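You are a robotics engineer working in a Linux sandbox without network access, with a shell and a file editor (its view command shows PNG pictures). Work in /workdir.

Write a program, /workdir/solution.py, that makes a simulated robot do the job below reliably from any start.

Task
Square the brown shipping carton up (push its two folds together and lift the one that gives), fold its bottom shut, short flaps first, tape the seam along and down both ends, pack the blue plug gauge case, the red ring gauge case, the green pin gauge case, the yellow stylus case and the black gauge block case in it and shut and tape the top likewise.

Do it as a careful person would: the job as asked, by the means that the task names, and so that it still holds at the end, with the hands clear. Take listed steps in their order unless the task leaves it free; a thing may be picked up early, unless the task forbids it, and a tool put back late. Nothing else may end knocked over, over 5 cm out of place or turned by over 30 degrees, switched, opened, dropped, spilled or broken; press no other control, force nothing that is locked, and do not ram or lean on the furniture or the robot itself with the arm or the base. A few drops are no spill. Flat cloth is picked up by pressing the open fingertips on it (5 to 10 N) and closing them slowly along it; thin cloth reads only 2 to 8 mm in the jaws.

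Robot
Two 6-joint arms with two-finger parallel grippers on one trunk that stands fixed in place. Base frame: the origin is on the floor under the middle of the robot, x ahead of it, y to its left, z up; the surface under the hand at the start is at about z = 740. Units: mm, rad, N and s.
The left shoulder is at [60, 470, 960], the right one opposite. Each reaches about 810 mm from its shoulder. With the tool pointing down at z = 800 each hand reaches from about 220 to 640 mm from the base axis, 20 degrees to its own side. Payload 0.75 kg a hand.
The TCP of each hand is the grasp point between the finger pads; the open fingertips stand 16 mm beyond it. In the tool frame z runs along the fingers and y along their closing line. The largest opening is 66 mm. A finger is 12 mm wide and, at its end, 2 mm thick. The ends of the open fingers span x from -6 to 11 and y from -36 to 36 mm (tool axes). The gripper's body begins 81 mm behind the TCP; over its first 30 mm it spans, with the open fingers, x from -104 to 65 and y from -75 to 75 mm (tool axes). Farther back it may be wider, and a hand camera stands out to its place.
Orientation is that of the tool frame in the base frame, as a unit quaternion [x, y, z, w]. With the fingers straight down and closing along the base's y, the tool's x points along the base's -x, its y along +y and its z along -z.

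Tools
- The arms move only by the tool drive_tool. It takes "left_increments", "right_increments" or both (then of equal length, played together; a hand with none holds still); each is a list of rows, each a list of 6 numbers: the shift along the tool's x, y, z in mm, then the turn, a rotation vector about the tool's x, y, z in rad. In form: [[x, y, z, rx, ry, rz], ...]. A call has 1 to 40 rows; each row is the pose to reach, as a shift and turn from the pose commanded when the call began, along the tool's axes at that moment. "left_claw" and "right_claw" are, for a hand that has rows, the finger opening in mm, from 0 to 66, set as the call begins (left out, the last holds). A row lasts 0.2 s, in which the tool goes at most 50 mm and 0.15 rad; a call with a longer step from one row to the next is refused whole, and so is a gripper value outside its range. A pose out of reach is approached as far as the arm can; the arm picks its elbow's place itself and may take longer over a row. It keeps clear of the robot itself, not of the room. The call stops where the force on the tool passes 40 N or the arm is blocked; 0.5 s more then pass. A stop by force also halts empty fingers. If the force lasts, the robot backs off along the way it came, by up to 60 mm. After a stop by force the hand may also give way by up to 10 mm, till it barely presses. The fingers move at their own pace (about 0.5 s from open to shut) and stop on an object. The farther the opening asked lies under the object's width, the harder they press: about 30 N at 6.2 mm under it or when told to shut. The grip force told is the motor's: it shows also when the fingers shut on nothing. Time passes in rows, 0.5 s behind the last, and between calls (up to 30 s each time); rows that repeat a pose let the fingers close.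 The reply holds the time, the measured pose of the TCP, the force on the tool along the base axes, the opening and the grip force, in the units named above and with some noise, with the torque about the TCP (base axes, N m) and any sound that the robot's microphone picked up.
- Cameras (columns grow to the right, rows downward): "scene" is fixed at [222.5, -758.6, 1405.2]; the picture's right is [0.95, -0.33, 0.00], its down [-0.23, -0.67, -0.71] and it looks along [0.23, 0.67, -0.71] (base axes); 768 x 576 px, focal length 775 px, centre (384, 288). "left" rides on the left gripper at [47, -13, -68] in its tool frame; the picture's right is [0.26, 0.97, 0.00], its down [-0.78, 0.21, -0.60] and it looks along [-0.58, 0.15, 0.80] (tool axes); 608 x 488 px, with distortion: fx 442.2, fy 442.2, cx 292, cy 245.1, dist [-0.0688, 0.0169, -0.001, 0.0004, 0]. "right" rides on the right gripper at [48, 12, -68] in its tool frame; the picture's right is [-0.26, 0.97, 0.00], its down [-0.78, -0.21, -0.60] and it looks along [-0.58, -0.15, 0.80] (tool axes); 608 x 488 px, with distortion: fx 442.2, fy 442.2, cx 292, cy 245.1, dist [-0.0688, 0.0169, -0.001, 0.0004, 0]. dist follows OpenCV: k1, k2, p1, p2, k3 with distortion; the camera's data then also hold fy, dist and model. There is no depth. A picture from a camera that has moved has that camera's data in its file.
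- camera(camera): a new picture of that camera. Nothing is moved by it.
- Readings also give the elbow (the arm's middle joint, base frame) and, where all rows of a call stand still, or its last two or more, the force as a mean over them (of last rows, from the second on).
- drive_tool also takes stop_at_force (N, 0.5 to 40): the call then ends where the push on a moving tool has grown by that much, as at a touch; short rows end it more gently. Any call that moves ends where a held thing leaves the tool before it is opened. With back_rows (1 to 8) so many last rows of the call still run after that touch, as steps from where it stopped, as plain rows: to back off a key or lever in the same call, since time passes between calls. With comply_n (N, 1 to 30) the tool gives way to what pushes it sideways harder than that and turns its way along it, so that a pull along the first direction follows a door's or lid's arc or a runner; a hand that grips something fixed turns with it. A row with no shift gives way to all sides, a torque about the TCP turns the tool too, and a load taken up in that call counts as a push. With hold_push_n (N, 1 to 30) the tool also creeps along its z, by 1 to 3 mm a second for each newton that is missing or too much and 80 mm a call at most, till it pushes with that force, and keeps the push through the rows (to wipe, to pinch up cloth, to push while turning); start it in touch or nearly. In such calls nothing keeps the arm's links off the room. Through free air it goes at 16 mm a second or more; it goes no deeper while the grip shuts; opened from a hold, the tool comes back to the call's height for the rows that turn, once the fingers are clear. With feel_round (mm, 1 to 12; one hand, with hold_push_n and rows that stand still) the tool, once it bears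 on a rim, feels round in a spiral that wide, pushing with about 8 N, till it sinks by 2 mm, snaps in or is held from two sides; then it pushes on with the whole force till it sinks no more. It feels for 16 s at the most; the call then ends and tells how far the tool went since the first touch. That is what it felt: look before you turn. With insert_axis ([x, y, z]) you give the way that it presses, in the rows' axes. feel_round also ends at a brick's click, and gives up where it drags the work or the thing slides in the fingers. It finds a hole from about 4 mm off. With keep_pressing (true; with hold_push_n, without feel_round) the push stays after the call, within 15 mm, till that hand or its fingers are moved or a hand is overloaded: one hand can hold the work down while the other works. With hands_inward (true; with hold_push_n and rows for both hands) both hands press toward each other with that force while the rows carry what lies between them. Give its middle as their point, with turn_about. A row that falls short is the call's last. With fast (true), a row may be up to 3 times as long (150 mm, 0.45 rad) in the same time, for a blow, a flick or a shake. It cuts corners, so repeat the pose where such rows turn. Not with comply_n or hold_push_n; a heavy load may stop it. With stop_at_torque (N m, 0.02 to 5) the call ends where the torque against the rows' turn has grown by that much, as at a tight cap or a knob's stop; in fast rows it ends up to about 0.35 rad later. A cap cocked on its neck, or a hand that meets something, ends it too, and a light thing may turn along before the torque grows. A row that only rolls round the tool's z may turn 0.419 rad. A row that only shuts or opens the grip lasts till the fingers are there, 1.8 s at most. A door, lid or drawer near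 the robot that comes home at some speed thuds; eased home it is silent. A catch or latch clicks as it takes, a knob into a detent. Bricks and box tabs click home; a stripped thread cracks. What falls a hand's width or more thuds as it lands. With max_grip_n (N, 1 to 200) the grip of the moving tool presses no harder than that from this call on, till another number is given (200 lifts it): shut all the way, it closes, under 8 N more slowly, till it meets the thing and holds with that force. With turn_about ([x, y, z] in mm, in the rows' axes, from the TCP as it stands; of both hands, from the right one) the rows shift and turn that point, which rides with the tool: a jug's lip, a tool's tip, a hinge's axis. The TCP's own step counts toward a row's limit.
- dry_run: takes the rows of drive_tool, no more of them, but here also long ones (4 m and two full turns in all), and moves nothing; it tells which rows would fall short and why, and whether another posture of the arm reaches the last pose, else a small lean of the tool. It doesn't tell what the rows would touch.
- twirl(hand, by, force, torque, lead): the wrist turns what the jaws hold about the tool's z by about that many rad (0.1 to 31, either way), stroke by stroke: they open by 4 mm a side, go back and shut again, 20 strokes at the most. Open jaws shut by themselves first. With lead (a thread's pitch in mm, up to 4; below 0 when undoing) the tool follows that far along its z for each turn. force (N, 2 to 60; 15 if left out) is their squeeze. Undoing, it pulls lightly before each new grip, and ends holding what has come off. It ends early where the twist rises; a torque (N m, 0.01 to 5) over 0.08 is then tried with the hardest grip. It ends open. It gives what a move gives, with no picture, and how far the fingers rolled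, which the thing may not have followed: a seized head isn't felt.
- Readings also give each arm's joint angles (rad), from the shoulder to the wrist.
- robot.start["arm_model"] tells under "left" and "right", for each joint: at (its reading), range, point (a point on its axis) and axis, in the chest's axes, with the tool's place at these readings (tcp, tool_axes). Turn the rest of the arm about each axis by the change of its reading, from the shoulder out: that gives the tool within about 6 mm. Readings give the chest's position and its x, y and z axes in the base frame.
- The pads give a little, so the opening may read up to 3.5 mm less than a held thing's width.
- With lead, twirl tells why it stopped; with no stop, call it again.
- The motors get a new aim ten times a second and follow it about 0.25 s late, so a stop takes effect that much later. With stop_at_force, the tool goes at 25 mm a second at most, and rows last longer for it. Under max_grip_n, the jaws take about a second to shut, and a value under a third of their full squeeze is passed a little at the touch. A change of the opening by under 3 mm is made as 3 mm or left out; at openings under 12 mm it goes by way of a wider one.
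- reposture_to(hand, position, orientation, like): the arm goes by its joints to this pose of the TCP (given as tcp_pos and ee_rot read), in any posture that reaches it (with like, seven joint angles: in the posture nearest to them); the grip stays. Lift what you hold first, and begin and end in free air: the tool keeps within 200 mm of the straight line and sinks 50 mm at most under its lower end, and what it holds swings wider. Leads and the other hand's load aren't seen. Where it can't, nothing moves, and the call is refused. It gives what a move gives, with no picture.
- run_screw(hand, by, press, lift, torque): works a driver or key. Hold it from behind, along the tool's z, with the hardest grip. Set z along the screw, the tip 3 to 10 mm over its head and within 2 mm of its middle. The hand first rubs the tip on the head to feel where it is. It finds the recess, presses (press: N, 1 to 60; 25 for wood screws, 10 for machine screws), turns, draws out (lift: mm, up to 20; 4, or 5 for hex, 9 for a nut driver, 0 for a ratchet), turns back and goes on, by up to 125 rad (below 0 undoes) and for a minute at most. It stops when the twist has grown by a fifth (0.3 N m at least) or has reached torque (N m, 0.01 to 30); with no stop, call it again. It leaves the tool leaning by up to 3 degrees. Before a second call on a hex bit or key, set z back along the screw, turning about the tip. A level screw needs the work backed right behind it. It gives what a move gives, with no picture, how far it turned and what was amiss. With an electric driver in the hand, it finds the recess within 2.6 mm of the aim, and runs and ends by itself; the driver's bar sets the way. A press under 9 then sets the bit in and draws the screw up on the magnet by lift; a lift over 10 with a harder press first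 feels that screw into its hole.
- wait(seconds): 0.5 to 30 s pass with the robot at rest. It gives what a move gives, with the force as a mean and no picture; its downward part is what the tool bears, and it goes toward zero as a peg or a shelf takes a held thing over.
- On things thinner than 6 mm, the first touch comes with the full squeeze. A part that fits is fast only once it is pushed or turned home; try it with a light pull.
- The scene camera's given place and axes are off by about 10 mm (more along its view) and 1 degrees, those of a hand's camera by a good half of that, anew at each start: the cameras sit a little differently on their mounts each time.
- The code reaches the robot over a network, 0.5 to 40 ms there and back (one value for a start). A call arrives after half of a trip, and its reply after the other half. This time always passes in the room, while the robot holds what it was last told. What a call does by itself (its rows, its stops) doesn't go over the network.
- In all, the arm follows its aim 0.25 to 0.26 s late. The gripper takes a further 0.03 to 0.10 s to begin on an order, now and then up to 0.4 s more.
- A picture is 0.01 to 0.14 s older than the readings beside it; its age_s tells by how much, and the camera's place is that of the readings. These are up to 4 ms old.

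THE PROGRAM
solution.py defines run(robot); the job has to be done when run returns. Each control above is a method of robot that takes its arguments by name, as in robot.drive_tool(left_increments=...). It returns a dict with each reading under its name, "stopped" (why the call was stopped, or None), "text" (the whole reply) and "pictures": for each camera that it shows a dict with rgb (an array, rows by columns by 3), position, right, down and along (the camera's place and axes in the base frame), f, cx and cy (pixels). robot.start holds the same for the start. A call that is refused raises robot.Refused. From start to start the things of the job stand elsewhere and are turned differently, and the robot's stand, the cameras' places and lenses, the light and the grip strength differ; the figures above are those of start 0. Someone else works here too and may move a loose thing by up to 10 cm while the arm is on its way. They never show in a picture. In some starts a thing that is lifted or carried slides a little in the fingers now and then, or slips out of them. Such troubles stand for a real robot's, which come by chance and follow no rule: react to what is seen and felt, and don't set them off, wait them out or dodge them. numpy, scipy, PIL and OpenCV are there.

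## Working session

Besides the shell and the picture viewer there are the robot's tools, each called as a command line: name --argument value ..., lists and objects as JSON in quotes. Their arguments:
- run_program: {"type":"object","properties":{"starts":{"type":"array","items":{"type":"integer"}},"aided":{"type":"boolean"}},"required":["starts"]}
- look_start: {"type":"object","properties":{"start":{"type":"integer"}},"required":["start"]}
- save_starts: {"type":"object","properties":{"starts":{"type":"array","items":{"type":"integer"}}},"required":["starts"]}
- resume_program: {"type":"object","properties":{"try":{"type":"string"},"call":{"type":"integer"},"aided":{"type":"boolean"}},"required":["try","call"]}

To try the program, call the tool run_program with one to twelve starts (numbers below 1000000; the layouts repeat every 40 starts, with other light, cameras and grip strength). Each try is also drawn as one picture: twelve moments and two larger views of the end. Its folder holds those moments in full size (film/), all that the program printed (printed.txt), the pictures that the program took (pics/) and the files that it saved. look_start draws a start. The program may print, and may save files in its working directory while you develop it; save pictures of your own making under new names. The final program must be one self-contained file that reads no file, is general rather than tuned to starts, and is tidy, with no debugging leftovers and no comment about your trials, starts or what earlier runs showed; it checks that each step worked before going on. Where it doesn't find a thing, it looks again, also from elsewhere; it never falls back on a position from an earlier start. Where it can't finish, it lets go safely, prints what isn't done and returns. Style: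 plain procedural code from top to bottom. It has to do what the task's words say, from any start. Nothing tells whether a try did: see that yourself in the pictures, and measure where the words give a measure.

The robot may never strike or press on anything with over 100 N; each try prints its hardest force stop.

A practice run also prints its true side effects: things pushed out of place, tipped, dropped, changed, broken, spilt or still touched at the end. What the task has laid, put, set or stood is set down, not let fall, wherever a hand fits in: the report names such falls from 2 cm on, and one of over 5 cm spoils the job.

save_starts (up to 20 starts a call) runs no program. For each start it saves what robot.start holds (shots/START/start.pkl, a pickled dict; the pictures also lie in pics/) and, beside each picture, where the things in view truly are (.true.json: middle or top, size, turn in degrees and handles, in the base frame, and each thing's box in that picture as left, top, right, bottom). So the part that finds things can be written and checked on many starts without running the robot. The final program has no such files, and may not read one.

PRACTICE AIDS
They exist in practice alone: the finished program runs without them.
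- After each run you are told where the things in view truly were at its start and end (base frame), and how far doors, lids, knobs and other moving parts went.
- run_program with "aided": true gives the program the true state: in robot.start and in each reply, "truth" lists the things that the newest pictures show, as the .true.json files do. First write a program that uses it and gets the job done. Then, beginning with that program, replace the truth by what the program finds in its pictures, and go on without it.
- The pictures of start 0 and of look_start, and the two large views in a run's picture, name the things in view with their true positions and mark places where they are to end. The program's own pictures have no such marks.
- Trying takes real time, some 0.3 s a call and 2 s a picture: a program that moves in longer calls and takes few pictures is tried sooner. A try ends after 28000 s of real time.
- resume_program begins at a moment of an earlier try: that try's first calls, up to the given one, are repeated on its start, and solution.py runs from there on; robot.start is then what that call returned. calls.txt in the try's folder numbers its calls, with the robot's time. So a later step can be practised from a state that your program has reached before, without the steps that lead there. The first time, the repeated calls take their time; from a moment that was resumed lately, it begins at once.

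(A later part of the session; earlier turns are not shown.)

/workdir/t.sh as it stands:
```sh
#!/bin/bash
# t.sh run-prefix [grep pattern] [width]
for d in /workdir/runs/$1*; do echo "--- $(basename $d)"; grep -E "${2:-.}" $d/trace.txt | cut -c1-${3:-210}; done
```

run_program --starts '[118,202,247,307,333,385,400,451]' --aided true

```text
start 118: the program ran to its end; ended at 534 s after 210 calls; force stops 0; side effects: none; picture: runs/067_start118/film.png
truly, at the start (base frame, mm): brown shipping carton middle [410.0, -100.0, 742.0], turned -90.0 degrees; blue plug gauge case middle [492.0, 206.0, 758.0], turned -90.0 degrees; brown shipping carton inside top [365.0, -100.0, 823.0], turned -90.0 degrees; red ring gauge case middle [512.0, 120.0, 759.0], turned -90.0 degrees; green pin gauge case middle [350.0, 120.0, 760.0], turned -90.0 degrees; yellow stylus case middle [365.0, 206.0, 757.0], turned -90.0 degrees; black gauge block case middle [430.0, 120.0, 758.0], turned -90.0 degrees; brown shipping carton left bottom flap middle [323.0, -65.0, 748.0], turned to 0.0 degrees (shut 90.0, open 0.0); brown shipping carton front bottom flap middle [319.0, -100.0, 742.0], turned to 0.0 degrees (shut 90.0, open 0.0); brown shipping carton left wall middle [410.0, -65.0, 748.0], turned to 2.0 degrees (shut 90.0, open 0.0); brown shipping carton back bottom flap middle [319.0, -260.0, 751.0], turned to 0.0 degrees (shut 90.0, open 0.0); grey outgoing tray middle [430.0, 160.0, 748.0], turned -90.0 degrees; brown shipping carton left top flap middle [497.0, -65.0, 748.0], turned to 0.0 degrees (shut 90.0, open 0.0); brown shipping carton back wall middle [410.0, -260.0, 751.0], turned to 178.0 degrees (shut 90.0, open 0.0); brown shipping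 carton front top flap middle [501.0, -100.0, 742.0], turned to 0.0 degrees (shut 90.0, open 0.0); brown shipping carton right bottom flap middle [323.0, -295.0, 745.0], turned to -0.0 degrees (shut 90.0, open 0.0)
truly, at the end (base frame, mm): brown shipping carton middle [304.0, -144.0, 871.0], turned -96.0 degrees; blue plug gauge case middle [492.0, 206.0, 758.0], turned -90.0 degrees; brown shipping carton inside top [385.0, -152.0, 916.0], turned -96.0 degrees; red ring gauge case middle [512.0, 120.0, 759.0], turned -90.0 degrees; green pin gauge case middle [350.0, 120.0, 760.0], turned -90.0 degrees; yellow stylus case middle [365.0, 206.0, 757.0], turned -90.0 degrees; black gauge block case middle [430.0, 120.0, 758.0], turned -90.0 degrees; brown shipping carton left bottom flap middle [392.0, -77.0, 920.0], turned to 87.9 degrees (shut 90.0, open 0.0); brown shipping carton left wall middle [397.0, -36.0, 871.0], turned to 89.2 degrees (shut 90.0, open 0.0); brown shipping carton front bottom flap middle [337.0, -147.0, 946.0], turned to 53.3 degrees (shut 90.0, open 0.0); brown shipping carton back bottom flap middle [434.0, -159.0, 946.0], turned to 53.4 degrees (shut 90.0, open 0.0); red tape gun middle [365.0, -514.0, 769.0], turned 0.0 degrees; brown shipping carton left top flap middle [397.0, -36.0, 784.0], turned to -0.0 degrees (shut 90.0, open 0.0); grey outgoing tray middle [430.0, 160.0, 748.0], turned -90.0 degrees; yellow polishing cloth middle [400.0, -733.0, 759.0], its own corners [[345.0, -735.0, 741.0], [400.0, -815.0, 741.0], [451.0, -812.0, 745.0], [389.0, -594.0, 741.0]], 27% lying open; brown shipping carton back wall middle [467.0, -162.0, 871.0], turned to 90.8 degrees (shut 90.0, open 0.0)
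truly, parts that move: brown shipping carton left bottom flap turns from 90 (shut) to 0 (open) degrees: 0 at the start, 0 to 145 on the way, 87.9 at the end; brown shipping carton front bottom flap turns from 90 (shut) to 0 (open) degrees: 0 at the start, -1 to 90.3 on the way, 53.3 at the end; brown shipping carton left wall turns from 90 (shut) to 0 (open) degrees: 2 at the start, 2 to 135 on the way, 89.2 at the end; brown shipping carton back bottom flap turns from 90 (shut) to 0 (open) degrees: 0 at the start, -11.7 to 90.4 on the way, 53.4 at the end; brown shipping carton left top flap turns from 90 (shut) to 0 (open) degrees: 0 at the start, 0 to 0 on the way, -0 at the end; brown shipping carton back wall turns from 90 (shut) to 0 (open) degrees: 178 at the start, 45 to 178 on the way, 90.8 at the end; brown shipping carton front top flap turns from 90 (shut) to 0 (open) degrees: 0 at the start, 0 to 1.3 on the way, 0.9 at the end; brown shipping carton right bottom flap turns from 90 (shut) to 0 (open) degrees: -0 at the start, -0 to 152 on the way, 92.4 at the end
Trouble while trying to tape the seam: the tape gun is not to be seen in the hand
Trouble while trying to tape the seam: the tape gun is not to be seen in the hand
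Trouble while trying to tape the seam: the tape gun has been moved
Trouble while trying to tape the seam: the tape gun has been moved

start 202: the program ran to its end; ended at 698 s after 273 calls; force stops 0; side effects: none; picture: runs/067_start202/film.png
truly, at the start (base frame, mm): brown shipping carton middle [509.0, -1.0, 742.0], turned -106.0 degrees; blue plug gauge case middle [351.0, 207.0, 758.0], turned 91.0 degrees; brown shipping carton inside top [466.0, 11.0, 823.0], turned -106.0 degrees; red ring gauge case middle [329.0, 293.0, 759.0], turned 91.0 degrees; green pin gauge case middle [491.0, 295.0, 760.0], turned 91.0 degrees; yellow stylus case middle [478.0, 209.0, 757.0], turned 91.0 degrees; black gauge block case middle [411.0, 294.0, 758.0], turned 91.0 degrees; brown shipping carton back bottom flap middle [378.0, -130.0, 751.0], turned to 0.0 degrees (shut 90.0, open 0.0); brown shipping carton front bottom flap middle [421.0, 24.0, 742.0], turned to 0.0 degrees (shut 90.0, open 0.0); brown shipping carton left bottom flap middle [434.0, 57.0, 748.0], turned to 0.0 degrees (shut 90.0, open 0.0); brown shipping carton back wall middle [466.0, -155.0, 751.0], turned to 178.0 degrees (shut 90.0, open 0.0); brown shipping carton left wall middle [519.0, 33.0, 748.0], turned to 2.0 degrees (shut 90.0, open 0.0); grey outgoing tray middle [412.0, 254.0, 748.0], turned 91.0 degrees; brown shipping carton back top flap middle [554.0, -179.0, 751.0], turned to 0.0 degrees (shut 90.0, open 0.0); brown shipping carton front top flap middle [597.0, -25.0, 742.0], turned to 0.0 degrees (shut 90.0, open 0.0); brown shipping carton left top flap middle [603.0, 9.0, 748.0], turned to 0.0 degrees (shut 90.0, open 0.0)
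truly, at the end (base frame, mm): brown shipping carton middle [415.0, -120.0, 792.0], turned -79.0 degrees; blue plug gauge case middle [351.0, 207.0, 758.0], turned 91.0 degrees; red ring gauge case middle [329.0, 293.0, 759.0], turned 91.0 degrees; green pin gauge case middle [491.0, 295.0, 760.0], turned 91.0 degrees; yellow stylus case middle [478.0, 209.0, 757.0], turned 91.0 degrees; black gauge block case middle [411.0, 294.0, 758.0], turned 91.0 degrees; brown shipping carton left top flap middle [313.0, -23.0, 880.0], turned to 0.8 degrees (shut 90.0, open 0.0); brown shipping carton right top flap middle [356.0, -251.0, 880.0], turned to 1.2 degrees (shut 90.0, open 0.0); brown shipping carton back top flap middle [246.0, -156.0, 883.0], turned to -12.8 degrees (shut 90.0, open 0.0); brown shipping carton left wall middle [313.0, -22.0, 793.0], turned to 88.6 degrees (shut 90.0, open 0.0); brown shipping carton front top flap middle [423.0, -119.0, 883.0], turned to -11.3 degrees (shut 90.0, open 0.0); brown shipping carton right wall middle [356.0, -252.0, 793.0], turned to 88.6 degrees (shut 90.0, open 0.0); brown shipping carton back wall middle [255.0, -154.0, 793.0], turned to 91.4 degrees (shut 90.0, open 0.0); grey outgoing tray middle [412.0, 254.0, 748.0], turned 91.0 degrees; brown shipping carton left bottom flap middle [322.0, -62.0, 746.0], turned to 90.0 degrees (shut 90.0, open 0.0); brown shipping carton right bottom flap middle [348.0, -212.0, 746.0], turned to 90.0 degrees (shut 90.0, open 0.0)
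truly, parts that move: brown shipping carton back bottom flap turns from 90 (shut) to 0 (open) degrees: 0 at the start, -13 to 90.4 on the way, 89.9 at the end; brown shipping carton front bottom flap turns from 90 (shut) to 0 (open) degrees: 0 at the start, -1.4 to 90.4 on the way, 90.3 at the end; brown shipping carton left bottom flap turns from 90 (shut) to 0 (open) degrees: 0 at the start, 0 to 144.9 on the way, 90 at the end; brown shipping carton back wall turns from 90 (shut) to 0 (open) degrees: 178 at the start, 45 to 178 on the way, 91.4 at the end; brown shipping carton left wall turns from 90 (shut) to 0 (open) degrees: 2 at the start, 2 to 135 on the way, 88.6 at the end; brown shipping carton back top flap turns from 90 (shut) to 0 (open) degrees: 0 at the start, -30.9 to 1.7 on the way, -12.8 at the end; brown shipping carton front top flap turns from 90 (shut) to 0 (open) degrees: 0 at the start, -31.1 to 1.5 on the way, -11.3 at the end; brown shipping carton left top flap turns from 90 (shut) to 0 (open) degrees: 0 at the start, 0 to 1.3 on the way, 0.8 at the end
Trouble while trying to draw the carton aside: there is no room for packing
Trouble while trying to draw the carton aside: there is no room for packing
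Trouble while trying to draw the carton aside: there is no room for packing
Trouble while trying to draw the carton aside: there is no room for packing

start 247: the program ran to its end; ended at 743 s after 286 calls; force stops 0; side effects: none; picture: runs/067_start247/film.png
truly, at the start (base frame, mm): brown shipping carton middle [500.0, -200.0, 742.0], turned -80.0 degrees; blue plug gauge case middle [583.0, 113.0, 758.0], turned -85.0 degrees; brown shipping carton inside top [456.0, -208.0, 823.0], turned -80.0 degrees; red ring gauge case middle [610.0, 29.0, 759.0], turned -85.0 degrees; green pin gauge case middle [449.0, 16.0, 760.0], turned -85.0 degrees; yellow stylus case middle [457.0, 102.0, 757.0], turned -85.0 degrees; black gauge block case middle [529.0, 22.0, 758.0], turned -85.0 degrees; brown shipping carton left bottom flap middle [407.0, -181.0, 748.0], turned to 0.0 degrees (shut 90.0, open 0.0); brown shipping carton front bottom flap middle [410.0, -216.0, 742.0], turned to 0.0 degrees (shut 90.0, open 0.0); brown shipping carton left wall middle [493.0, -165.0, 748.0], turned to 2.0 degrees (shut 90.0, open 0.0); brown shipping carton back bottom flap middle [439.0, -374.0, 751.0], turned to 0.0 degrees (shut 90.0, open 0.0); grey outgoing tray middle [525.0, 62.0, 748.0], turned -85.0 degrees; brown shipping carton back wall middle [529.0, -357.0, 751.0], turned to 178.0 degrees (shut 90.0, open 0.0); brown shipping carton right bottom flap middle [449.0, -408.0, 745.0], turned to -0.0 degrees (shut 90.0, open 0.0); brown shipping carton left top flap middle [579.0, -150.0, 748.0], turned to 0.0 degrees (shut 90.0, open 0.0); brown shipping carton front top flap middle [590.0, -183.0, 742.0], turned to 0.0 degrees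 (shut 90.0, open 0.0)
truly, at the end (base frame, mm): brown shipping carton middle [371.0, -173.0, 871.0], turned -108.0 degrees; blue plug gauge case middle [583.0, 113.0, 758.0], turned -85.0 degrees; brown shipping carton inside top [449.0, -198.0, 916.0], turned -108.0 degrees; red ring gauge case middle [610.0, 29.0, 759.0], turned -85.0 degrees; green pin gauge case middle [449.0, 16.0, 760.0], turned -85.0 degrees; yellow stylus case middle [457.0, 102.0, 757.0], turned -85.0 degrees; black gauge block case middle [529.0, 22.0, 758.0], turned -85.0 degrees; brown shipping carton right wall middle [412.0, -312.0, 871.0], turned to 87.6 degrees (shut 90.0, open 0.0); brown shipping carton left bottom flap middle [470.0, -128.0, 923.0], turned to 82.6 degrees (shut 90.0, open 0.0); brown shipping carton right bottom flap middle [426.0, -274.0, 916.0], turned to 93.3 degrees (shut 90.0, open 0.0); brown shipping carton front bottom flap middle [371.0, -173.0, 963.0], turned to -0.6 degrees (shut 90.0, open 0.0); brown shipping carton left wall middle [484.0, -90.0, 871.0], turned to 87.6 degrees (shut 90.0, open 0.0); brown shipping carton right top flap middle [412.0, -311.0, 784.0], turned to 1.3 degrees (shut 90.0, open 0.0); brown shipping carton back bottom flap middle [502.0, -222.0, 955.0], turned to 35.6 degrees (shut 90.0, open 0.0); brown shipping carton left top flap middle [485.0, -89.0, 784.0], turned to -1.3 degrees (shut 90.0, open 0.0); red tape gun middle [460.0, -596.0, 769.0], turned -5.0 degrees
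truly, parts that move: brown shipping carton left bottom flap turns from 90 (shut) to 0 (open) degrees: 0 at the start, 0 to 140 on the way, 82.6 at the end; brown shipping carton front bottom flap turns from 90 (shut) to 0 (open) degrees: 0 at the start, -14.8 to 6.5 on the way, -0.6 at the end; brown shipping carton left wall turns from 90 (shut) to 0 (open) degrees: 2 at the start, 2 to 135 on the way, 87.6 at the end; brown shipping carton back bottom flap turns from 90 (shut) to 0 (open) degrees: 0 at the start, -12.4 to 56.3 on the way, 35.6 at the end; brown shipping carton back wall turns from 90 (shut) to 0 (open) degrees: 178 at the start, 45 to 178 on the way, 92.4 at the end; brown shipping carton right bottom flap turns from 90 (shut) to 0 (open) degrees: -0 at the start, -0 to 154.4 on the way, 93.3 at the end; brown shipping carton left top flap turns from 90 (shut) to 0 (open) degrees: 0 at the start, -1.4 to 0 on the way, -1.3 at the end; brown shipping carton front top flap turns from 90 (shut) to 0 (open) degrees: 0 at the start, -4.4 to 1 on the way, -0.4 at the end
Trouble while trying to tape the seam: an arm does not reach that far
Trouble while trying to tape the seam: an arm does not reach that far
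Trouble while trying to tape the seam: an arm does not reach that far
Trouble while trying to tape the seam: an arm does not reach that far

start 307: the program ran to its end; ended at 480 s after 200 calls; force stops 3, the hardest at 50 N; side effects: none; picture: runs/067_start307/film.png
truly, at the start (base frame, mm): brown shipping carton middle [314.0, -8.0, 742.0], turned -113.0 degrees; blue plug gauge case middle [392.0, 306.0, 758.0], turned -90.0 degrees; brown shipping carton inside top [273.0, 9.0, 823.0], turned -113.0 degrees; red ring gauge case middle [412.0, 220.0, 759.0], turned -90.0 degrees; green pin gauge case middle [250.0, 220.0, 760.0], turned -90.0 degrees; yellow stylus case middle [265.0, 306.0, 757.0], turned -90.0 degrees; black gauge block case middle [330.0, 220.0, 758.0], turned -90.0 degrees; grey outgoing tray middle [330.0, 260.0, 748.0], turned -90.0 degrees; brown shipping carton left wall middle [327.0, 24.0, 748.0], turned to 2.0 degrees (shut 90.0, open 0.0); brown shipping carton left bottom flap middle [247.0, 58.0, 748.0], turned to 0.0 degrees (shut 90.0, open 0.0); brown shipping carton front bottom flap middle [229.0, 27.0, 742.0], turned to 0.0 degrees (shut 90.0, open 0.0); brown shipping carton left top flap middle [408.0, -10.0, 748.0], turned to 0.0 degrees (shut 90.0, open 0.0); brown shipping carton front top flap middle [398.0, -44.0, 742.0], turned to 0.0 degrees (shut 90.0, open 0.0); brown shipping carton back wall middle [251.0, -156.0, 751.0], turned to 178.0 degrees (shut 90.0, open 0.0); brown shipping carton back bottom flap middle [167.0, -120.0, 751.0], turned to 0.0 degrees (shut 90.0, open 0.0); brown shipping carton back top flap middle [335.0, -191.0, 751.0], turned to 0.0 degrees (shut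 90.0, open 0.0)
truly, at the end (base frame, mm): brown shipping carton middle [293.0, -38.0, 742.0], turned -87.0 degrees; blue plug gauge case middle [392.0, 306.0, 758.0], turned -90.0 degrees; brown shipping carton inside top [249.0, -41.0, 824.0], turned -87.0 degrees; red ring gauge case middle [412.0, 220.0, 759.0], turned -90.0 degrees; green pin gauge case middle [250.0, 220.0, 760.0], turned -90.0 degrees; yellow stylus case middle [265.0, 306.0, 757.0], turned -90.0 degrees; black gauge block case middle [330.0, 220.0, 758.0], turned -90.0 degrees; yellow polishing cloth middle [300.0, -633.0, 759.0], its own corners [[245.0, -635.0, 741.0], [300.0, -715.0, 741.0], [351.0, -712.0, 745.0], [289.0, -494.0, 741.0]], 27% lying open; brown shipping carton left wall middle [291.0, -3.0, 748.0], turned to 2.0 degrees (shut 90.0, open 0.0); red tape gun middle [392.0, -374.0, 769.0], turned -8.0 degrees; brown shipping carton left top flap middle [379.0, 2.0, 748.0], turned to -0.1 degrees (shut 90.0, open 0.0); brown shipping carton left bottom flap middle [204.0, -8.0, 749.0], turned to -1.0 degrees (shut 90.0, open 0.0); grey outgoing tray middle [330.0, 260.0, 748.0], turned -90.0 degrees; brown shipping carton front top flap middle [385.0, -33.0, 742.0], turned to 0.5 degrees (shut 90.0, open 0.0); brown shipping carton front bottom flap middle [202.0, -44.0, 742.0], turned to 0.8 degrees (shut 90.0, open 0.0); brown shipping carton right bottom flap middle [217.0, -238.0, 745.0], turned to -0.2 degrees (shut 90.0, open 0.0)
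truly, parts that move: brown shipping carton left wall turns from 90 (shut) to 0 (open) degrees: 2 at the start, 2 to 7 on the way, 2 at the end; brown shipping carton left bottom flap turns from 90 (shut) to 0 (open) degrees: 0 at the start, -1 to 0.3 on the way, -1 at the end; brown shipping carton front bottom flap turns from 90 (shut) to 0 (open) degrees: 0 at the start, 0 to 0.8 on the way, 0.8 at the end; brown shipping carton left top flap turns from 90 (shut) to 0 (open) degrees: 0 at the start, -0.1 to 0 on the way, -0.1 at the end; brown shipping carton front top flap turns from 90 (shut) to 0 (open) degrees: 0 at the start, 0 to 0.5 on the way, 0.5 at the end; brown shipping carton back wall turns from 90 (shut) to 0 (open) degrees: 178 at the start, 173 to 178 on the way, 178 at the end; brown shipping carton back bottom flap turns from 90 (shut) to 0 (open) degrees: 0 at the start, 0 to 0.6 on the way, 0.6 at the end; brown shipping carton back top flap turns from 90 (shut) to 0 (open) degrees: 0 at the start, 0 to 0.1 on the way, 0.1 at the end
Trouble while trying to square the carton up: the carton is not to be seen
Trouble while trying to square the carton up: stopped in row 3 (left hand): the force on the tool passed its limit at 40 N (the readings are from after the stop); the commanded pose is now the measured one
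Trouble while trying to square the carton up: stopped in row 12 (right hand): the force on the tool passed its limit at 50 N (the readings are from after the stop); the commanded pose is now the measured one
Trouble while trying to square the carton up: stopped in row 12 (right hand): the force on the tool passed its limit at 40 N (the readings are from after the stop); the commanded pose is now the measured one

start 333: the program ran to its end; ended at 987 s after 357 calls; force stops 4, the hardest at 53 N; side effects: none; picture: runs/067_start333/film.png
truly, at the start (base frame, mm): brown shipping carton middle [488.0, -206.0, 742.0], turned -120.0 degrees; blue plug gauge case middle [549.0, 111.0, 758.0], turned -92.0 degrees; brown shipping carton inside top [450.0, -184.0, 823.0], turned -120.0 degrees; red ring gauge case middle [566.0, 24.0, 759.0], turned -92.0 degrees; green pin gauge case middle [404.0, 30.0, 760.0], turned -92.0 degrees; yellow stylus case middle [422.0, 115.0, 757.0], turned -92.0 degrees; black gauge block case middle [484.0, 27.0, 758.0], turned -92.0 degrees; brown shipping carton back wall middle [409.0, -345.0, 751.0], turned to 178.0 degrees (shut 90.0, open 0.0); brown shipping carton back top flap middle [488.0, -390.0, 751.0], turned to 0.0 degrees (shut 90.0, open 0.0); brown shipping carton back bottom flap middle [329.0, -299.0, 751.0], turned to 0.0 degrees (shut 90.0, open 0.0); brown shipping carton left wall middle [506.0, -176.0, 748.0], turned to 2.0 degrees (shut 90.0, open 0.0); brown shipping carton front top flap middle [568.0, -252.0, 742.0], turned to 0.0 degrees (shut 90.0, open 0.0); brown shipping carton front bottom flap middle [409.0, -160.0, 742.0], turned to 0.0 degrees (shut 90.0, open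 0.0); brown shipping carton left top flap middle [582.0, -219.0, 748.0], turned to 0.0 degrees (shut 90.0, open 0.0); brown shipping carton left bottom flap middle [430.0, -132.0, 748.0], turned to 0.0 degrees (shut 90.0, open 0.0); red tape gun middle [541.0, -576.0, 769.0], turned 4.0 degrees
truly, at the end (base frame, mm): brown shipping carton middle [331.0, -123.0, 871.0], turned -94.0 degrees; blue plug gauge case middle [553.0, 117.0, 758.0], turned -94.0 degrees; brown shipping carton inside top [413.0, -129.0, 916.0], turned -94.0 degrees; red ring gauge case middle [566.0, 30.0, 759.0], turned -94.0 degrees; green pin gauge case middle [405.0, 40.0, 760.0], turned -94.0 degrees; yellow stylus case middle [426.0, 125.0, 757.0], turned -94.0 degrees; black gauge block case middle [485.0, 36.0, 758.0], turned -94.0 degrees; brown shipping carton left bottom flap middle [418.0, -53.0, 917.0], turned to 92.1 degrees (shut 90.0, open 0.0); brown shipping carton left wall middle [421.0, -12.0, 871.0], turned to 89.6 degrees (shut 90.0, open 0.0); brown shipping carton right bottom flap middle [407.0, -205.0, 915.0], turned to 94.0 degrees (shut 90.0, open 0.0); brown shipping carton right wall middle [404.0, -246.0, 871.0], turned to 89.6 degrees (shut 90.0, open 0.0); brown shipping carton front bottom flap middle [372.0, -126.0, 922.0], turned to 90.4 degrees (shut 90.0, open 0.0); brown shipping carton back bottom flap middle [454.0, -132.0, 922.0], turned to 90.2 degrees (shut 90.0, open 0.0); brown shipping carton left top flap middle [421.0, -14.0, 784.0], turned to 2.1 degrees (shut 90.0, open 0.0); brown shipping carton right top flap middle [404.0, -245.0, 784.0], turned to 0.2 degrees (shut 90.0, open 0.0); grey outgoing tray middle [488.0, 77.0, 748.0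], turned -94.0 degrees
truly, parts that move: brown shipping carton back wall turns from 90 (shut) to 0 (open) degrees: 178 at the start, 45 to 178 on the way, 90.4 at the end; brown shipping carton back top flap turns from 90 (shut) to 0 (open) degrees: 0 at the start, -1.6 to 8.6 on the way, 1.9 at the end; brown shipping carton back bottom flap turns from 90 (shut) to 0 (open) degrees: 0 at the start, -13.5 to 90.5 on the way, 90.2 at the end; brown shipping carton left wall turns from 90 (shut) to 0 (open) degrees: 2 at the start, 2 to 135 on the way, 89.6 at the end; brown shipping carton front top flap turns from 90 (shut) to 0 (open) degrees: 0 at the start, -4.5 to 1.7 on the way, -1.1 at the end; brown shipping carton front bottom flap turns from 90 (shut) to 0 (open) degrees: 0 at the start, 0 to 90.6 on the way, 90.4 at the end; brown shipping carton left top flap turns from 90 (shut) to 0 (open) degrees: 0 at the start, -0.2 to 5.5 on the way, 2.1 at the end; brown shipping carton left bottom flap turns from 90 (shut) to 0 (open) degrees: 0 at the start, 0 to 143.3 on the way, 92.1 at the end
Trouble while trying to tape the seam: the tape gun is not to be seen in the hand
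Trouble while trying to tape the seam: the tape is not cut
Trouble while trying to draw the carton aside: stopped in row 6 (right hand): the force on the tool passed its limit at 51 N (the readings are from after the stop); the commanded pose is now the measured one
Trouble while trying to draw the carton aside: stopped in row 6 (right hand): the force on the tool passed its limit at 53 N (the readings are from after the stop); the commanded pose is now the measured one
Trouble while trying to draw the carton aside: stopped in row 6 (right hand): the force on the tool passed its limit at 50 N (the readings are from after the stop); the commanded pose is now the measured one
Trouble while trying to draw the carton aside: stopped in row 6 (right hand): the force on the tool passed its limit at 49 N (the readings are from after the stop); the commanded pose is now the measured one

start 385: the program ran to its end; ended at 898 s after 338 calls; force stops 5, the hardest at 52 N; side effects: none; picture: runs/067_start385/film.png
truly, at the start (base frame, mm): brown shipping carton middle [345.0, -146.0, 742.0], turned -97.0 degrees; blue plug gauge case middle [442.0, 156.0, 758.0], turned -90.0 degrees; brown shipping carton inside top [301.0, -140.0, 823.0], turned -97.0 degrees; red ring gauge case middle [462.0, 70.0, 759.0], turned -90.0 degrees; green pin gauge case middle [300.0, 70.0, 760.0], turned -90.0 degrees; yellow stylus case middle [315.0, 156.0, 757.0], turned -90.0 degrees; black gauge block case middle [380.0, 70.0, 758.0], turned -90.0 degrees; brown shipping carton back wall middle [325.0, -304.0, 751.0], turned to 178.0 degrees (shut 90.0, open 0.0); brown shipping carton left wall middle [350.0, -111.0, 748.0], turned to 2.0 degrees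 (shut 90.0, open 0.0); brown shipping carton front top flap middle [436.0, -157.0, 742.0], turned to 0.0 degrees (shut 90.0, open 0.0); brown shipping carton back top flap middle [416.0, -316.0, 751.0], turned to 0.0 degrees (shut 90.0, open 0.0); brown shipping carton left top flap middle [437.0, -122.0, 748.0], turned to 0.0 degrees (shut 90.0, open 0.0); brown shipping carton front bottom flap middle [255.0, -134.0, 742.0], turned to 0.0 degrees (shut 90.0, open 0.0); brown shipping carton back bottom flap middle [235.0, -293.0, 751.0], turned to 0.0 degrees (shut 90.0, open 0.0); brown shipping carton left bottom flap middle [263.0, -100.0, 748.0], turned to 0.0 degrees (shut 90.0, open 0.0); grey outgoing tray middle [380.0, 110.0, 748.0], turned -90.0 degrees
truly, at the end (base frame, mm): brown shipping carton middle [350.0, -131.0, 871.0], turned -90.0 degrees; blue plug gauge case middle [442.0, 156.0, 758.0], turned -90.0 degrees; brown shipping carton inside top [432.0, -131.0, 916.0], turned -90.0 degrees; red ring gauge case middle [462.0, 70.0, 759.0], turned -90.0 degrees; green pin gauge case middle [300.0, 70.0, 760.0], turned -90.0 degrees; yellow stylus case middle [315.0, 156.0, 757.0], turned -90.0 degrees; black gauge block case middle [380.0, 70.0, 758.0], turned -90.0 degrees; brown shipping carton left bottom flap middle [431.0, -56.0, 918.0], turned to 90.0 degrees (shut 90.0, open 0.0); brown shipping carton left wall middle [432.0, -16.0, 871.0], turned to 88.6 degrees (shut 90.0, open 0.0); brown shipping carton right bottom flap middle [433.0, -209.0, 916.0], turned to 93.0 degrees (shut 90.0, open 0.0); brown shipping carton right wall middle [432.0, -249.0, 871.0], turned to 88.6 degrees (shut 90.0, open 0.0); brown shipping carton front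 bottom flap middle [391.0, -131.0, 922.0], turned to 90.3 degrees (shut 90.0, open 0.0); brown shipping carton back bottom flap middle [473.0, -134.0, 922.0], turned to 90.2 degrees (shut 90.0, open 0.0); brown shipping carton left top flap middle [432.0, -16.0, 784.0], turned to -0.0 degrees (shut 90.0, open 0.0); grey outgoing tray middle [380.0, 110.0, 748.0], turned -90.0 degrees; brown shipping carton right top flap middle [432.0, -249.0, 784.0], turned to 0.0 degrees (shut 90.0, open 0.0)
truly, parts that move: brown shipping carton back wall turns from 90 (shut) to 0 (open) degrees: 178 at the start, 45 to 178 on the way, 91.4 at the end; brown shipping carton left wall turns from 90 (shut) to 0 (open) degrees: 2 at the start, 2 to 135 on the way, 88.6 at the end; brown shipping carton front top flap turns from 90 (shut) to 0 (open) degrees: 0 at the start, -5.2 to 1.2 on the way, -1.2 at the end; brown shipping carton back top flap turns from 90 (shut) to 0 (open) degrees: 0 at the start, -0.9 to 10.7 on the way, 1.9 at the end; brown shipping carton left top flap turns from 90 (shut) to 0 (open) degrees: 0 at the start, 0 to 0 on the way, -0 at the end; brown shipping carton front bottom flap turns from 90 (shut) to 0 (open) degrees: 0 at the start, 0 to 90.4 on the way, 90.3 at the end; brown shipping carton back bottom flap turns from 90 (shut) to 0 (open) degrees: 0 at the start, -13.2 to 90.4 on the way, 90.2 at the end; brown shipping carton left bottom flap turns from 90 (shut) to 0 (open) degrees: 0 at the start, 0 to 141.5 on the way, 90 at the end
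Trouble while trying to square the carton up: stopped in row 5 (right hand): the force on the tool passed its limit at 43 N (the readings are from after the stop); the commanded pose is now the measured one
Trouble while trying to tape the seam: the tape gun is not to be seen in the hand
Trouble while trying to draw the carton aside: stopped in row 6 (right hand): the force on the tool passed its limit at 52 N (the readings are from after the stop); the commanded pose is now the measured one
Trouble while trying to draw the carton aside: stopped in row 6 (right hand): the force on the tool passed its limit at 51 N (the readings are from after the stop); the commanded pose is now the measured one
Trouble while trying to draw the carton aside: stopped in row 6 (right hand): the force on the tool passed its limit at 51 N (the readings are from after the stop); the commanded pose is now the measured one
Trouble while trying to draw the carton aside: stopped in row 6 (right hand): the force on the tool passed its limit at 48 N (the readings are from after the stop); the commanded pose is now the measured one

start 400: the program ran to its end; ended at 712 s after 258 calls; force stops 4, the hardest at 52 N; side effects: none; picture: runs/067_start400/film.png
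truly, at the start (base frame, mm): brown shipping carton middle [390.0, -152.0, 742.0], turned -88.0 degrees; blue plug gauge case middle [428.0, 125.0, 758.0], turned -91.0 degrees; brown shipping carton inside top [345.0, -153.0, 823.0], turned -88.0 degrees; red ring gauge case middle [446.0, 38.0, 759.0], turned -91.0 degrees; green pin gauge case middle [284.0, 41.0, 760.0], turned -91.0 degrees; yellow stylus case middle [301.0, 127.0, 757.0], turned -91.0 degrees; black gauge block case middle [364.0, 40.0, 758.0], turned -91.0 degrees; grey outgoing tray middle [365.0, 80.0, 748.0], turned -91.0 degrees; brown shipping carton back wall middle [394.0, -312.0, 751.0], turned to 178.0 degrees (shut 90.0, open 0.0); brown shipping carton back bottom flap middle [303.0, -314.0, 751.0], turned to 0.0 degrees (shut 90.0, open 0.0); brown shipping carton front bottom flap middle [299.0, -154.0, 742.0], turned to 0.0 degrees (shut 90.0, open 0.0); brown shipping carton left wall middle [389.0, -117.0, 748.0], turned to 2.0 degrees (shut 90.0, open 0.0); brown shipping carton left bottom flap middle [302.0, -119.0, 748.0], turned to 0.0 degrees (shut 90.0, open 0.0); brown shipping carton back top flap middle [486.0, -309.0, 751.0], turned to 0.0 degrees (shut 90.0, open 0.0); brown shipping carton front top flap middle [481.0, -149.0, 742.0], turned to 0.0 degrees (shut 90.0, open 0.0); brown shipping carton left top flap middle [477.0, -114.0, 748.0], turned to 0.0 degrees (shut 90.0, open 0.0)
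truly, at the end (base frame, mm): brown shipping carton middle [356.0, -130.0, 871.0], turned -90.0 degrees; blue plug gauge case middle [428.0, 125.0, 758.0], turned -91.0 degrees; brown shipping carton inside top [438.0, -130.0, 916.0], turned -90.0 degrees; red ring gauge case middle [446.0, 39.0, 759.0], turned -91.0 degrees; green pin gauge case middle [284.0, 42.0, 760.0], turned -91.0 degrees; yellow stylus case middle [301.0, 128.0, 757.0], turned -91.0 degrees; black gauge block case middle [364.0, 41.0, 758.0], turned -91.0 degrees; brown shipping carton left bottom flap middle [437.0, -56.0, 918.0], turned to 90.7 degrees (shut 90.0, open 0.0); brown shipping carton left wall middle [438.0, -15.0, 871.0], turned to 88.7 degrees (shut 90.0, open 0.0); brown shipping carton right bottom flap middle [439.0, -208.0, 916.0], turned to 93.8 degrees (shut 90.0, open 0.0); brown shipping carton right wall middle [438.0, -249.0, 871.0], turned to 88.7 degrees (shut 90.0, open 0.0); brown shipping carton front bottom flap middle [397.0, -130.0, 922.0], turned to 90.3 degrees (shut 90.0, open 0.0); brown shipping carton back bottom flap middle [479.0, -134.0, 922.0], turned to 90.1 degrees (shut 90.0, open 0.0); brown shipping carton left top flap middle [438.0, -17.0, 784.0], turned to 2.0 degrees (shut 90.0, open 0.0); grey outgoing tray middle [365.0, 81.0, 748.0], turned -91.0 degrees; brown shipping carton right top flap middle [438.0, -249.0, 784.0], turned to 0.0 degrees (shut 90.0, open 0.0)
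truly, parts that move: brown shipping carton back wall turns from 90 (shut) to 0 (open) degrees: 178 at the start, 45 to 178 on the way, 91.3 at the end; brown shipping carton back bottom flap turns from 90 (shut) to 0 (open) degrees: 0 at the start, -13 to 90.5 on the way, 90.1 at the end; brown shipping carton front bottom flap turns from 90 (shut) to 0 (open) degrees: 0 at the start, 0 to 90.5 on the way, 90.3 at the end; brown shipping carton left wall turns from 90 (shut) to 0 (open) degrees: 2 at the start, 2 to 135 on the way, 88.7 at the end; brown shipping carton left bottom flap turns from 90 (shut) to 0 (open) degrees: 0 at the start, 0 to 144.6 on the way, 90.7 at the end; brown shipping carton back top flap turns from 90 (shut) to 0 (open) degrees: 0 at the start, -0.7 to 9.6 on the way, 1.4 at the end; brown shipping carton front top flap turns from 90 (shut) to 0 (open) degrees: 0 at the start, -4 to 2.3 on the way, -0.4 at the end; brown shipping carton left top flap turns from 90 (shut) to 0 (open) degrees: 0 at the start, 0 to 2 on the way, 2 at the end
Trouble while trying to draw the carton aside: stopped in row 6 (right hand): the force on the tool passed its limit at 49 N (the readings are from after the stop); the commanded pose is now the measured one
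Trouble while trying to draw the carton aside: stopped in row 6 (right hand): the force on the tool passed its limit at 52 N (the readings are from after the stop); the commanded pose is now the measured one
Trouble while trying to draw the carton aside: stopped in row 6 (right hand): the force on the tool passed its limit at 48 N (the readings are from after the stop); the commanded pose is now the measured one
Trouble while trying to draw the carton aside: stopped in row 6 (right hand): the force on the tool passed its limit at 51 N (the readings are from after the stop); the commanded pose is now the measured one

start 451: the program ran to its end; ended at 1231 s after 476 calls; force stops 0; side effects: none; picture: runs/067_start451/film.png
truly, at the start (base frame, mm): brown shipping carton middle [384.0, -158.0, 742.0], turned -88.0 degrees; blue plug gauge case middle [434.0, 170.0, 758.0], turned -82.0 degrees; brown shipping carton inside top [340.0, -160.0, 823.0], turned -88.0 degrees; red ring gauge case middle [466.0, 87.0, 759.0], turned -82.0 degrees; green pin gauge case middle [305.0, 65.0, 760.0], turned -82.0 degrees; yellow stylus case middle [308.0, 152.0, 757.0], turned -82.0 degrees; black gauge block case middle [384.0, 76.0, 758.0], turned -82.0 degrees; grey outgoing tray middle [379.0, 116.0, 748.0], turned -82.0 degrees; brown shipping carton left bottom flap middle [296.0, -126.0, 748.0], turned to 0.0 degrees (shut 90.0, open 0.0); brown shipping carton left wall middle [383.0, -123.0, 748.0], turned to 2.0 degrees (shut 90.0, open 0.0); brown shipping carton front bottom flap middle [293.0, -161.0, 742.0], turned to 0.0 degrees (shut 90.0, open 0.0); brown shipping carton left top flap middle [470.0, -120.0, 748.0], turned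 to 0.0 degrees (shut 90.0, open 0.0); brown shipping carton front top flap middle [475.0, -155.0, 742.0], turned to 0.0 degrees (shut 90.0, open 0.0); brown shipping carton back bottom flap middle [298.0, -321.0, 751.0], turned to 0.0 degrees (shut 90.0, open 0.0); brown shipping carton back wall middle [390.0, -318.0, 751.0], turned to 178.0 degrees (shut 90.0, open 0.0); brown shipping carton right bottom flap middle [304.0, -356.0, 745.0], turned to -0.0 degrees (shut 90.0, open 0.0)
truly, at the end (base frame, mm): brown shipping carton middle [464.0, -169.0, 792.0], turned -92.0 degrees; red tape gun middle [388.0, -498.0, 769.0], turned -29.0 degrees; brown shipping carton right wall middle [379.0, -286.0, 792.0], turned to 88.2 degrees (shut 90.0, open 0.0); brown shipping carton right top flap middle [379.0, -246.0, 838.0], turned to 91.5 degrees (shut 90.0, open 0.0); brown shipping carton back top flap middle [341.0, -171.0, 843.0], turned to 90.3 degrees (shut 90.0, open 0.0); brown shipping carton back wall middle [300.0, -170.0, 792.0], turned to 91.8 degrees (shut 90.0, open 0.0); brown shipping carton front top flap middle [423.0, -168.0, 843.0], turned to 90.1 degrees (shut 90.0, open 0.0); yellow polishing cloth middle [350.0, -783.0, 759.0], its own corners [[295.0, -785.0, 741.0], [350.0, -865.0, 741.0], [401.0, -862.0, 745.0], [339.0, -644.0, 741.0]], 27% lying open; grey outgoing tray middle [379.0, 116.0, 748.0], turned -82.0 degrees; brown shipping carton left top flap middle [385.0, -93.0, 839.0], turned to 90.6 degrees (shut 90.0, open 0.0)
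truly, parts that move: brown shipping carton left bottom flap turns from 90 (shut) to 0 (open) degrees: 0 at the start, 0 to 146.6 on the way, 89.7 at the end; brown shipping carton left wall turns from 90 (shut) to 0 (open) degrees: 2 at the start, 2 to 135 on the way, 88.2 at the end; brown shipping carton front bottom flap turns from 90 (shut) to 0 (open) degrees: 0 at the start, 0 to 90.4 on the way, 90 at the end; brown shipping carton left top flap turns from 90 (shut) to 0 (open) degrees: 0 at the start, 0 to 147.7 on the way, 90.6 at the end; brown shipping carton front top flap turns from 90 (shut) to 0 (open) degrees: 0 at the start, -34.4 to 90.3 on the way, 90.1 at the end; brown shipping carton back bottom flap turns from 90 (shut) to 0 (open) degrees: 0 at the start, -12.5 to 90.4 on the way, 90 at the end; brown shipping carton back wall turns from 90 (shut) to 0 (open) degrees: 178 at the start, 45 to 178 on the way, 91.8 at the end; brown shipping carton right bottom flap turns from 90 (shut) to 0 (open) degrees: -0 at the start, -0 to 154.1 on the way, 89.7 at the end
Trouble while trying to slide the tape gun: the tape gun does not slide
```

```bash
cd /workdir; awk 'NR%8==1||NR%8==2' tmp/mem.log | cut -c1-100 | head -12; ./t.sh 067_start451 '===|!!| \. ' 200
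```

```text
Mem:            3984         342        3588          13         276        3641
 18:00:19 up  7:32,  0 users,  load average: 1.24, 1.10, 0.58
Mem:            3984        1582        2160          13         467        2402
 18:04:20 up  7:36,  0 users,  load average: 0.42, 0.58, 0.47
Mem:            3984        2362        1463          13         385        1621
 18:08:20 up  7:40,  0 users,  load average: 0.25, 0.78, 0.62
Mem:            3984        2366        1446          13         398        1617
 18:12:20 up  7:44,  0 users,  load average: 0.40, 0.70, 0.63
Mem:            3984        2361        1502          13         349        1623
 18:16:20 up  7:48,  0 users,  load average: 0.47, 0.50, 0.56
Mem:            3984        1853        2011          13         348        2130
 18:20:20 up  7:52,  0 users,  load average: 0.30, 0.35, 0.47
--- 067_start451
=== step 0 survey call 0 t=0 real 0
   . 47 edge 186.0 flat [387 -239 0] [89 82]
   . 47 gun [427 -498 0] [70 94]
   . 47 blue [434 172 0] [72 96] [434 170 758] y-82
   . 47 red [466 89 0] [59 94] [466 87 759] y-82
   . 47 green [305 65 -1] [62 85] [305 65 760] y-82
   . 47 yellow [308 154 0] [72 97] [308 152 757] y-82
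   . 47 black [384 78 -1] [66 71] [384 76 758] y-82
=== step 1 slide_gun call 47 t=100 real 196
   . 47 lay [0 -45] 18 12.42
   . 49 gun [390 -499 -14] [89 97] [388 -499 769] y-14
   . 56 gun [395 -542 -12] [90 93] [392 -544 769] y-12
=== step 2 square call 56 t=118 real 229
   . 60 locate side [388 -234] [2 1 -2 2 -1 5] q0.83 | M[387 -238 747] y2 t-0,0
   . 60 plan [0 0] 0.0 0 7
   . 77 locate side [389 -149] [1 93 -4 3 2 -1] q0.89 | LW=93 M[389 -152 823] y1 t0,-0
=== step 3 stand_up call 77 t=189 real 368
   . 77 place [385 -165 0] 19.87
   . 87 locate flaps [384 -160] [0 87 2 0 1 -1] q0.76 | LW=88 M[385 -163 872] y-0 t-0,90
=== step 4 bring_back call 87 t=211 real 407
   . 87 place [385 -165 0] 19.87
=== step 5 fold_short call 87 t=211 real 407
=== step 6 fold_long call 94 t=248 real 454
   . 98 locate flaps [385 -155] [-1 88 0 90 1 90] q0.74 | LBF=89 LW=89 RBF=94 M[385 -162 871] y-1 t-0,90
=== step 7 tape_up call 105 t=294 real 514
   . 107 gun [394 -543 -11] [88 81] [392 -544 769] y-12
   . 109 again [0 1 0] 0.95
   . 119 held [16 243 -2 0] 0.78 roller[398 -383 920] sw15 rock1 rel[218 36 -3]
   . 125 held [24 243 -2 0] 0.82 roller[387 -417 917] sw23 rock0 rel[252 29 -7]
   . 129 locate flaps [383 -164] [-5 87 56 90 54 90] q0.83 | BBF=53 FBF=53 LBF=89 LW=88 RBF=94 M[382 -163 871] y-5 t-0,90
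   . 139 heard rip, rip, riprip | rip, rip | snap
   . 145 held [23 246 -1 4] 0.73 roller[386 -425 917] sw23 rock4 rel[266 23 -7]
   . 149 locate flaps [386 -156] [-3 87 90 90 90 90] q0.75 | BBF=90 FBF=90 LBF=91 LW=88 RBF=94 M[384 -158 871] y-5 t0,90
   . 149 seam 0.1793246 -1.0 -1.43
   . 160 heard rip, rip, rip, rip, riprip, rip, rip, rip, rip, riprip | rip, rip | snap
   . 161 lay [0 -45] 18 15.17
   . 168 gun [391 -545 -13] [87 98] [389 -547 769] y-14 old
   . 172 locate flaps [391 -151] [-3 88 90 90 90 90] q0.86 | BBF=90 FBF=90 LBF=91 LW=88 RBF=94 M[388 -156 871] y-3 t-0,90
   . 172 seam 0.008902814 -2.0 -0.57
   . 174 tint [-20 303 214] [10 9 7 6 8 10 11 10 9 7 6 5 4 4 5 21 20 20]
   . 176 tint [-128 -269 224] [21 21 22 19 19 19 19 20 20 19 20 19 20 19 22 19 19 10]
=== step 8 turn_over call 176 t=494 real 1027
   . 180 locate flaps [388 -153] [-3 89 90 90 90 90] q0.77 | BBF=90 FBF=90 LBF=91 LW=88 RBF=94 M[388 -156 871] y-3 t-0,90
   . 180 seam 0.0132897915 9.5 1.15
   . 180 place [400 -150 0] 11.77
   . 194 locate side [361 -149] [1 88 89 90 90 90] q0.81 | BBF=90 LBF=90 LW=88 RBF=92 M[360 -150 824] y0 t0,0
   . 194 place [370 -240 0] 14.66
   . 207 locate bottom [369 -237] [-1 89 2 3 0 -2] q0.67 | LBF=90 LW=88 M[370 -241 793] y-1 t0,-90
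   . 207 locate bottom [369 -237] [-1 89 2 3 0 -2] q0.67 | LBF=90 LW=88 M[370 -241 793] y-1 t0,-90
   . 207 locate bottom [369 -237] [-1 89 2 3 0 -2] q0.67 | LBF=90 LW=88 M[370 -241 793] y-1 t0,-90
   . 207 locate bottom [369 -237] [-1 89 2 3 0 -2] q0.67 | LBF=90 LW=88 M[370 -241 793] y-1 t0,-90
   . 207 locate bottom [369 -237] [-1 89 2 3 0 -2] q0.67 | LBF=90 LW=88 M[370 -241 793] y-1 t0,-90
   . 207 locate bottom [369 -237] [-1 89 2 3 0 -2] q0.67 | LBF=90 LW=88 M[370 -241 793] y-1 t0,-90
   . 207 locate bottom [369 -238] [-1 89 2 2 0 -1] q0.69 | LBF=90 LW=88 M[370 -241 793] y-1 t0,-90
   . 211 locate bottom [369 -236] [-1 89 2 2 0 0] q0.66 | LW=88 RBF=90 M[370 -241 793] y-1 t-0,-90
   . 211 locate bottom [369 -236] [-1 89 2 2 0 0] q0.66 | LW=88 RBF=90 M[370 -241 793] y-1 t-0,-90
   . 211 locate bottom [369 -236] [-1 89 2 2 0 0] q0.66 | LW=88 RBF=90 M[370 -241 793] y-1 t-0,-90
   . 211 locate bottom [369 -236] [-1 89 2 2 0 -2] q0.66 | LW=88 RBF=90 M[370 -241 793] y-1 t-0,-90
=== step 9 spread call 211 t=564 real 1196
   . 221 locate bottom [372 -237] [4 90 -14 0 -14 4] q0.88 | BBF=90 BTF=-12 FTF=-15 LW=88 M[369 -238 793] y2 t0,-90
=== step 10 make_room call 221 t=592 real 1249
   . 221 aside [0 0]
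=== step 11 pack call 221 t=592 real 1249
   . 221 relay blue (0, 0) [280 -48 330] 0 10.0
   . 223 again blue [1 1 0] 0.93 [434 170 758] y-82
   . 236 again blue [-2 -2 -1] 0.91 [277 -50 754] y-121
=== step 12 pack call 247 t=662 real 1342
   . 247 relay red (180, 0) [340 -28 60] 0 9.57
   . 249 again red [-1 0 -1] 0.52 [466 87 759] y-82
   . 263 again red [-3 2 1] 0.56 [338 -28 755] y-30
=== step 13 pack call 272 t=716 real 1453
   . 274 again green [-2 -2 -1] 0.45 [305 65 760] y-82
=== step 14 pack call 286 t=745 real 1514
   . 286 relay yellow (0, 0) [360 -28 330] 0 8.87
   . 288 again yellow [2 1 0] 0.83 [308 152 757] y-82
   . 301 again yellow [-4 0 -1] 0.75 [358 -30 753] y-120
=== step 15 pack call 313 t=809 real 1640
   . 315 again black [0 0 1] 1.0 [384 76 758] y-82
=== step 16 bring_back call 326 t=838 real 1706
   . 326 place [385 -165 0] 20.79
   . 336 locate bottom [378 -167] [-1 92 -9 0 -17 0] q0.83 | BTF=-12 FTF=-15 LBF=90 LW=88 M[381 -169 792] y-1 t0,-90
=== step 17 fold_short call 336 t=856 real 1749
=== step 18 fold_long call 343 t=894 real 1842
   . 347 locate bottom [381 -164] [-1 90 -12 90 -14 90] q0.82 | BTF=-12 FTF=-15 LTF=90 LW=88 RBF=90 RTF=92 M[382 -169 792] y-2 t-0,-90
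=== step 19 tape_up call 354 t=942 real 1936
   . 356 gun [390 -546 -13] [87 82] [389 -547 769] y-14
   . 358 again [-1 1 0] 0.79
   . 368 held [15 242 -2 0] 0.58 roller[394 -388 922] sw14 rock0 rel[219 18 77]
   . 374 held [26 244 -2 0] 0.75 roller[383 -432 915] sw25 rock1 rel[263 8 70]
   . 378 locate bottom [382 -168] [-2 91 55 90 54 90] q0.77 | BTF=53 FTF=53 LBF=90 LTF=90 LW=88 RTF=92 M[382 -169 792] y-2 t0,-90
   . 388 heard rip, rip, riprip | rip, rip | snap
   . 394 held [26 246 -2 4] 0.69 roller[394 -442 915] sw25 rock4 rel[272 18 70]
   . 398 locate bottom [382 -168] [-2 93 90 90 90 90] q0.75 | BBF=90 BTF=90 FTF=90 LBF=90 LTF=91 LW=88 RTF=92 M[382 -169 792] y-1 t0,-90
   . 398 seam 0.19735433 0.5 0.86
   . 409 heard rip, rip, rip, rip, riprip, rip, rip, rip, riprip | rip, rip | snap
   . 410 lay [0 -45] 18 12.4
   . 417 gun [391 -544 -14] [85 98] [388 -546 769] y-14 old
   . 421 locate bottom [384 -167] [-2 93 90 90 90 90] q0.82 | BTF=90 FTF=90 LTF=91 LW=88 RBF=90 RTF=92 M[382 -170 792] y-1 t-0,-90
   . 421 seam 0.012022233 -10.0 -0.29
   . 423 tint [-24 303 212] [10 9 7 8 8 10 11 12 12 9 7 5 3 1 2 19 19 17]
   . 425 tint [-125 -269 224] [18 19 20 19 19 19 20 19 19 20 19 19 19 19 12 16 18 9]
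=== step 20 slide_gun call 425 t=1142 real 2430
   . 427 gun [390 -544 -14] [87 94] [388 -546 769] y-14
   . 434 gun [391 -538 -16] [94 100] [388 -540 769] y-17
   . 441 gun [389 -527 -22] [90 93] [386 -529 769] y-23
   . 448 gun [389 -524 -23] [91 94] [386 -525 769] y-23
  !!  Trouble('the tape gun does not slide') ['slide_gun:166']
   . 465 locate bottom [383 -169] [-2 94 90 90 90 90] q0.78 | BTF=90 FTF=90 LTF=91 LW=88 RTF=92 M[382 -169 792] y-1 t0,-90
   . 465 seam 0.012238822 10.0 0.86
   . 467 gun [388 -512 -29] [86 91] [386 -512 769] y-30
   . 474 gun [390 -496 -29] [87 95] [388 -498 769] y-29
=== step 21 finish call 474 t=1223 real 2529
=== end call 476 t=1231 real 2540
```

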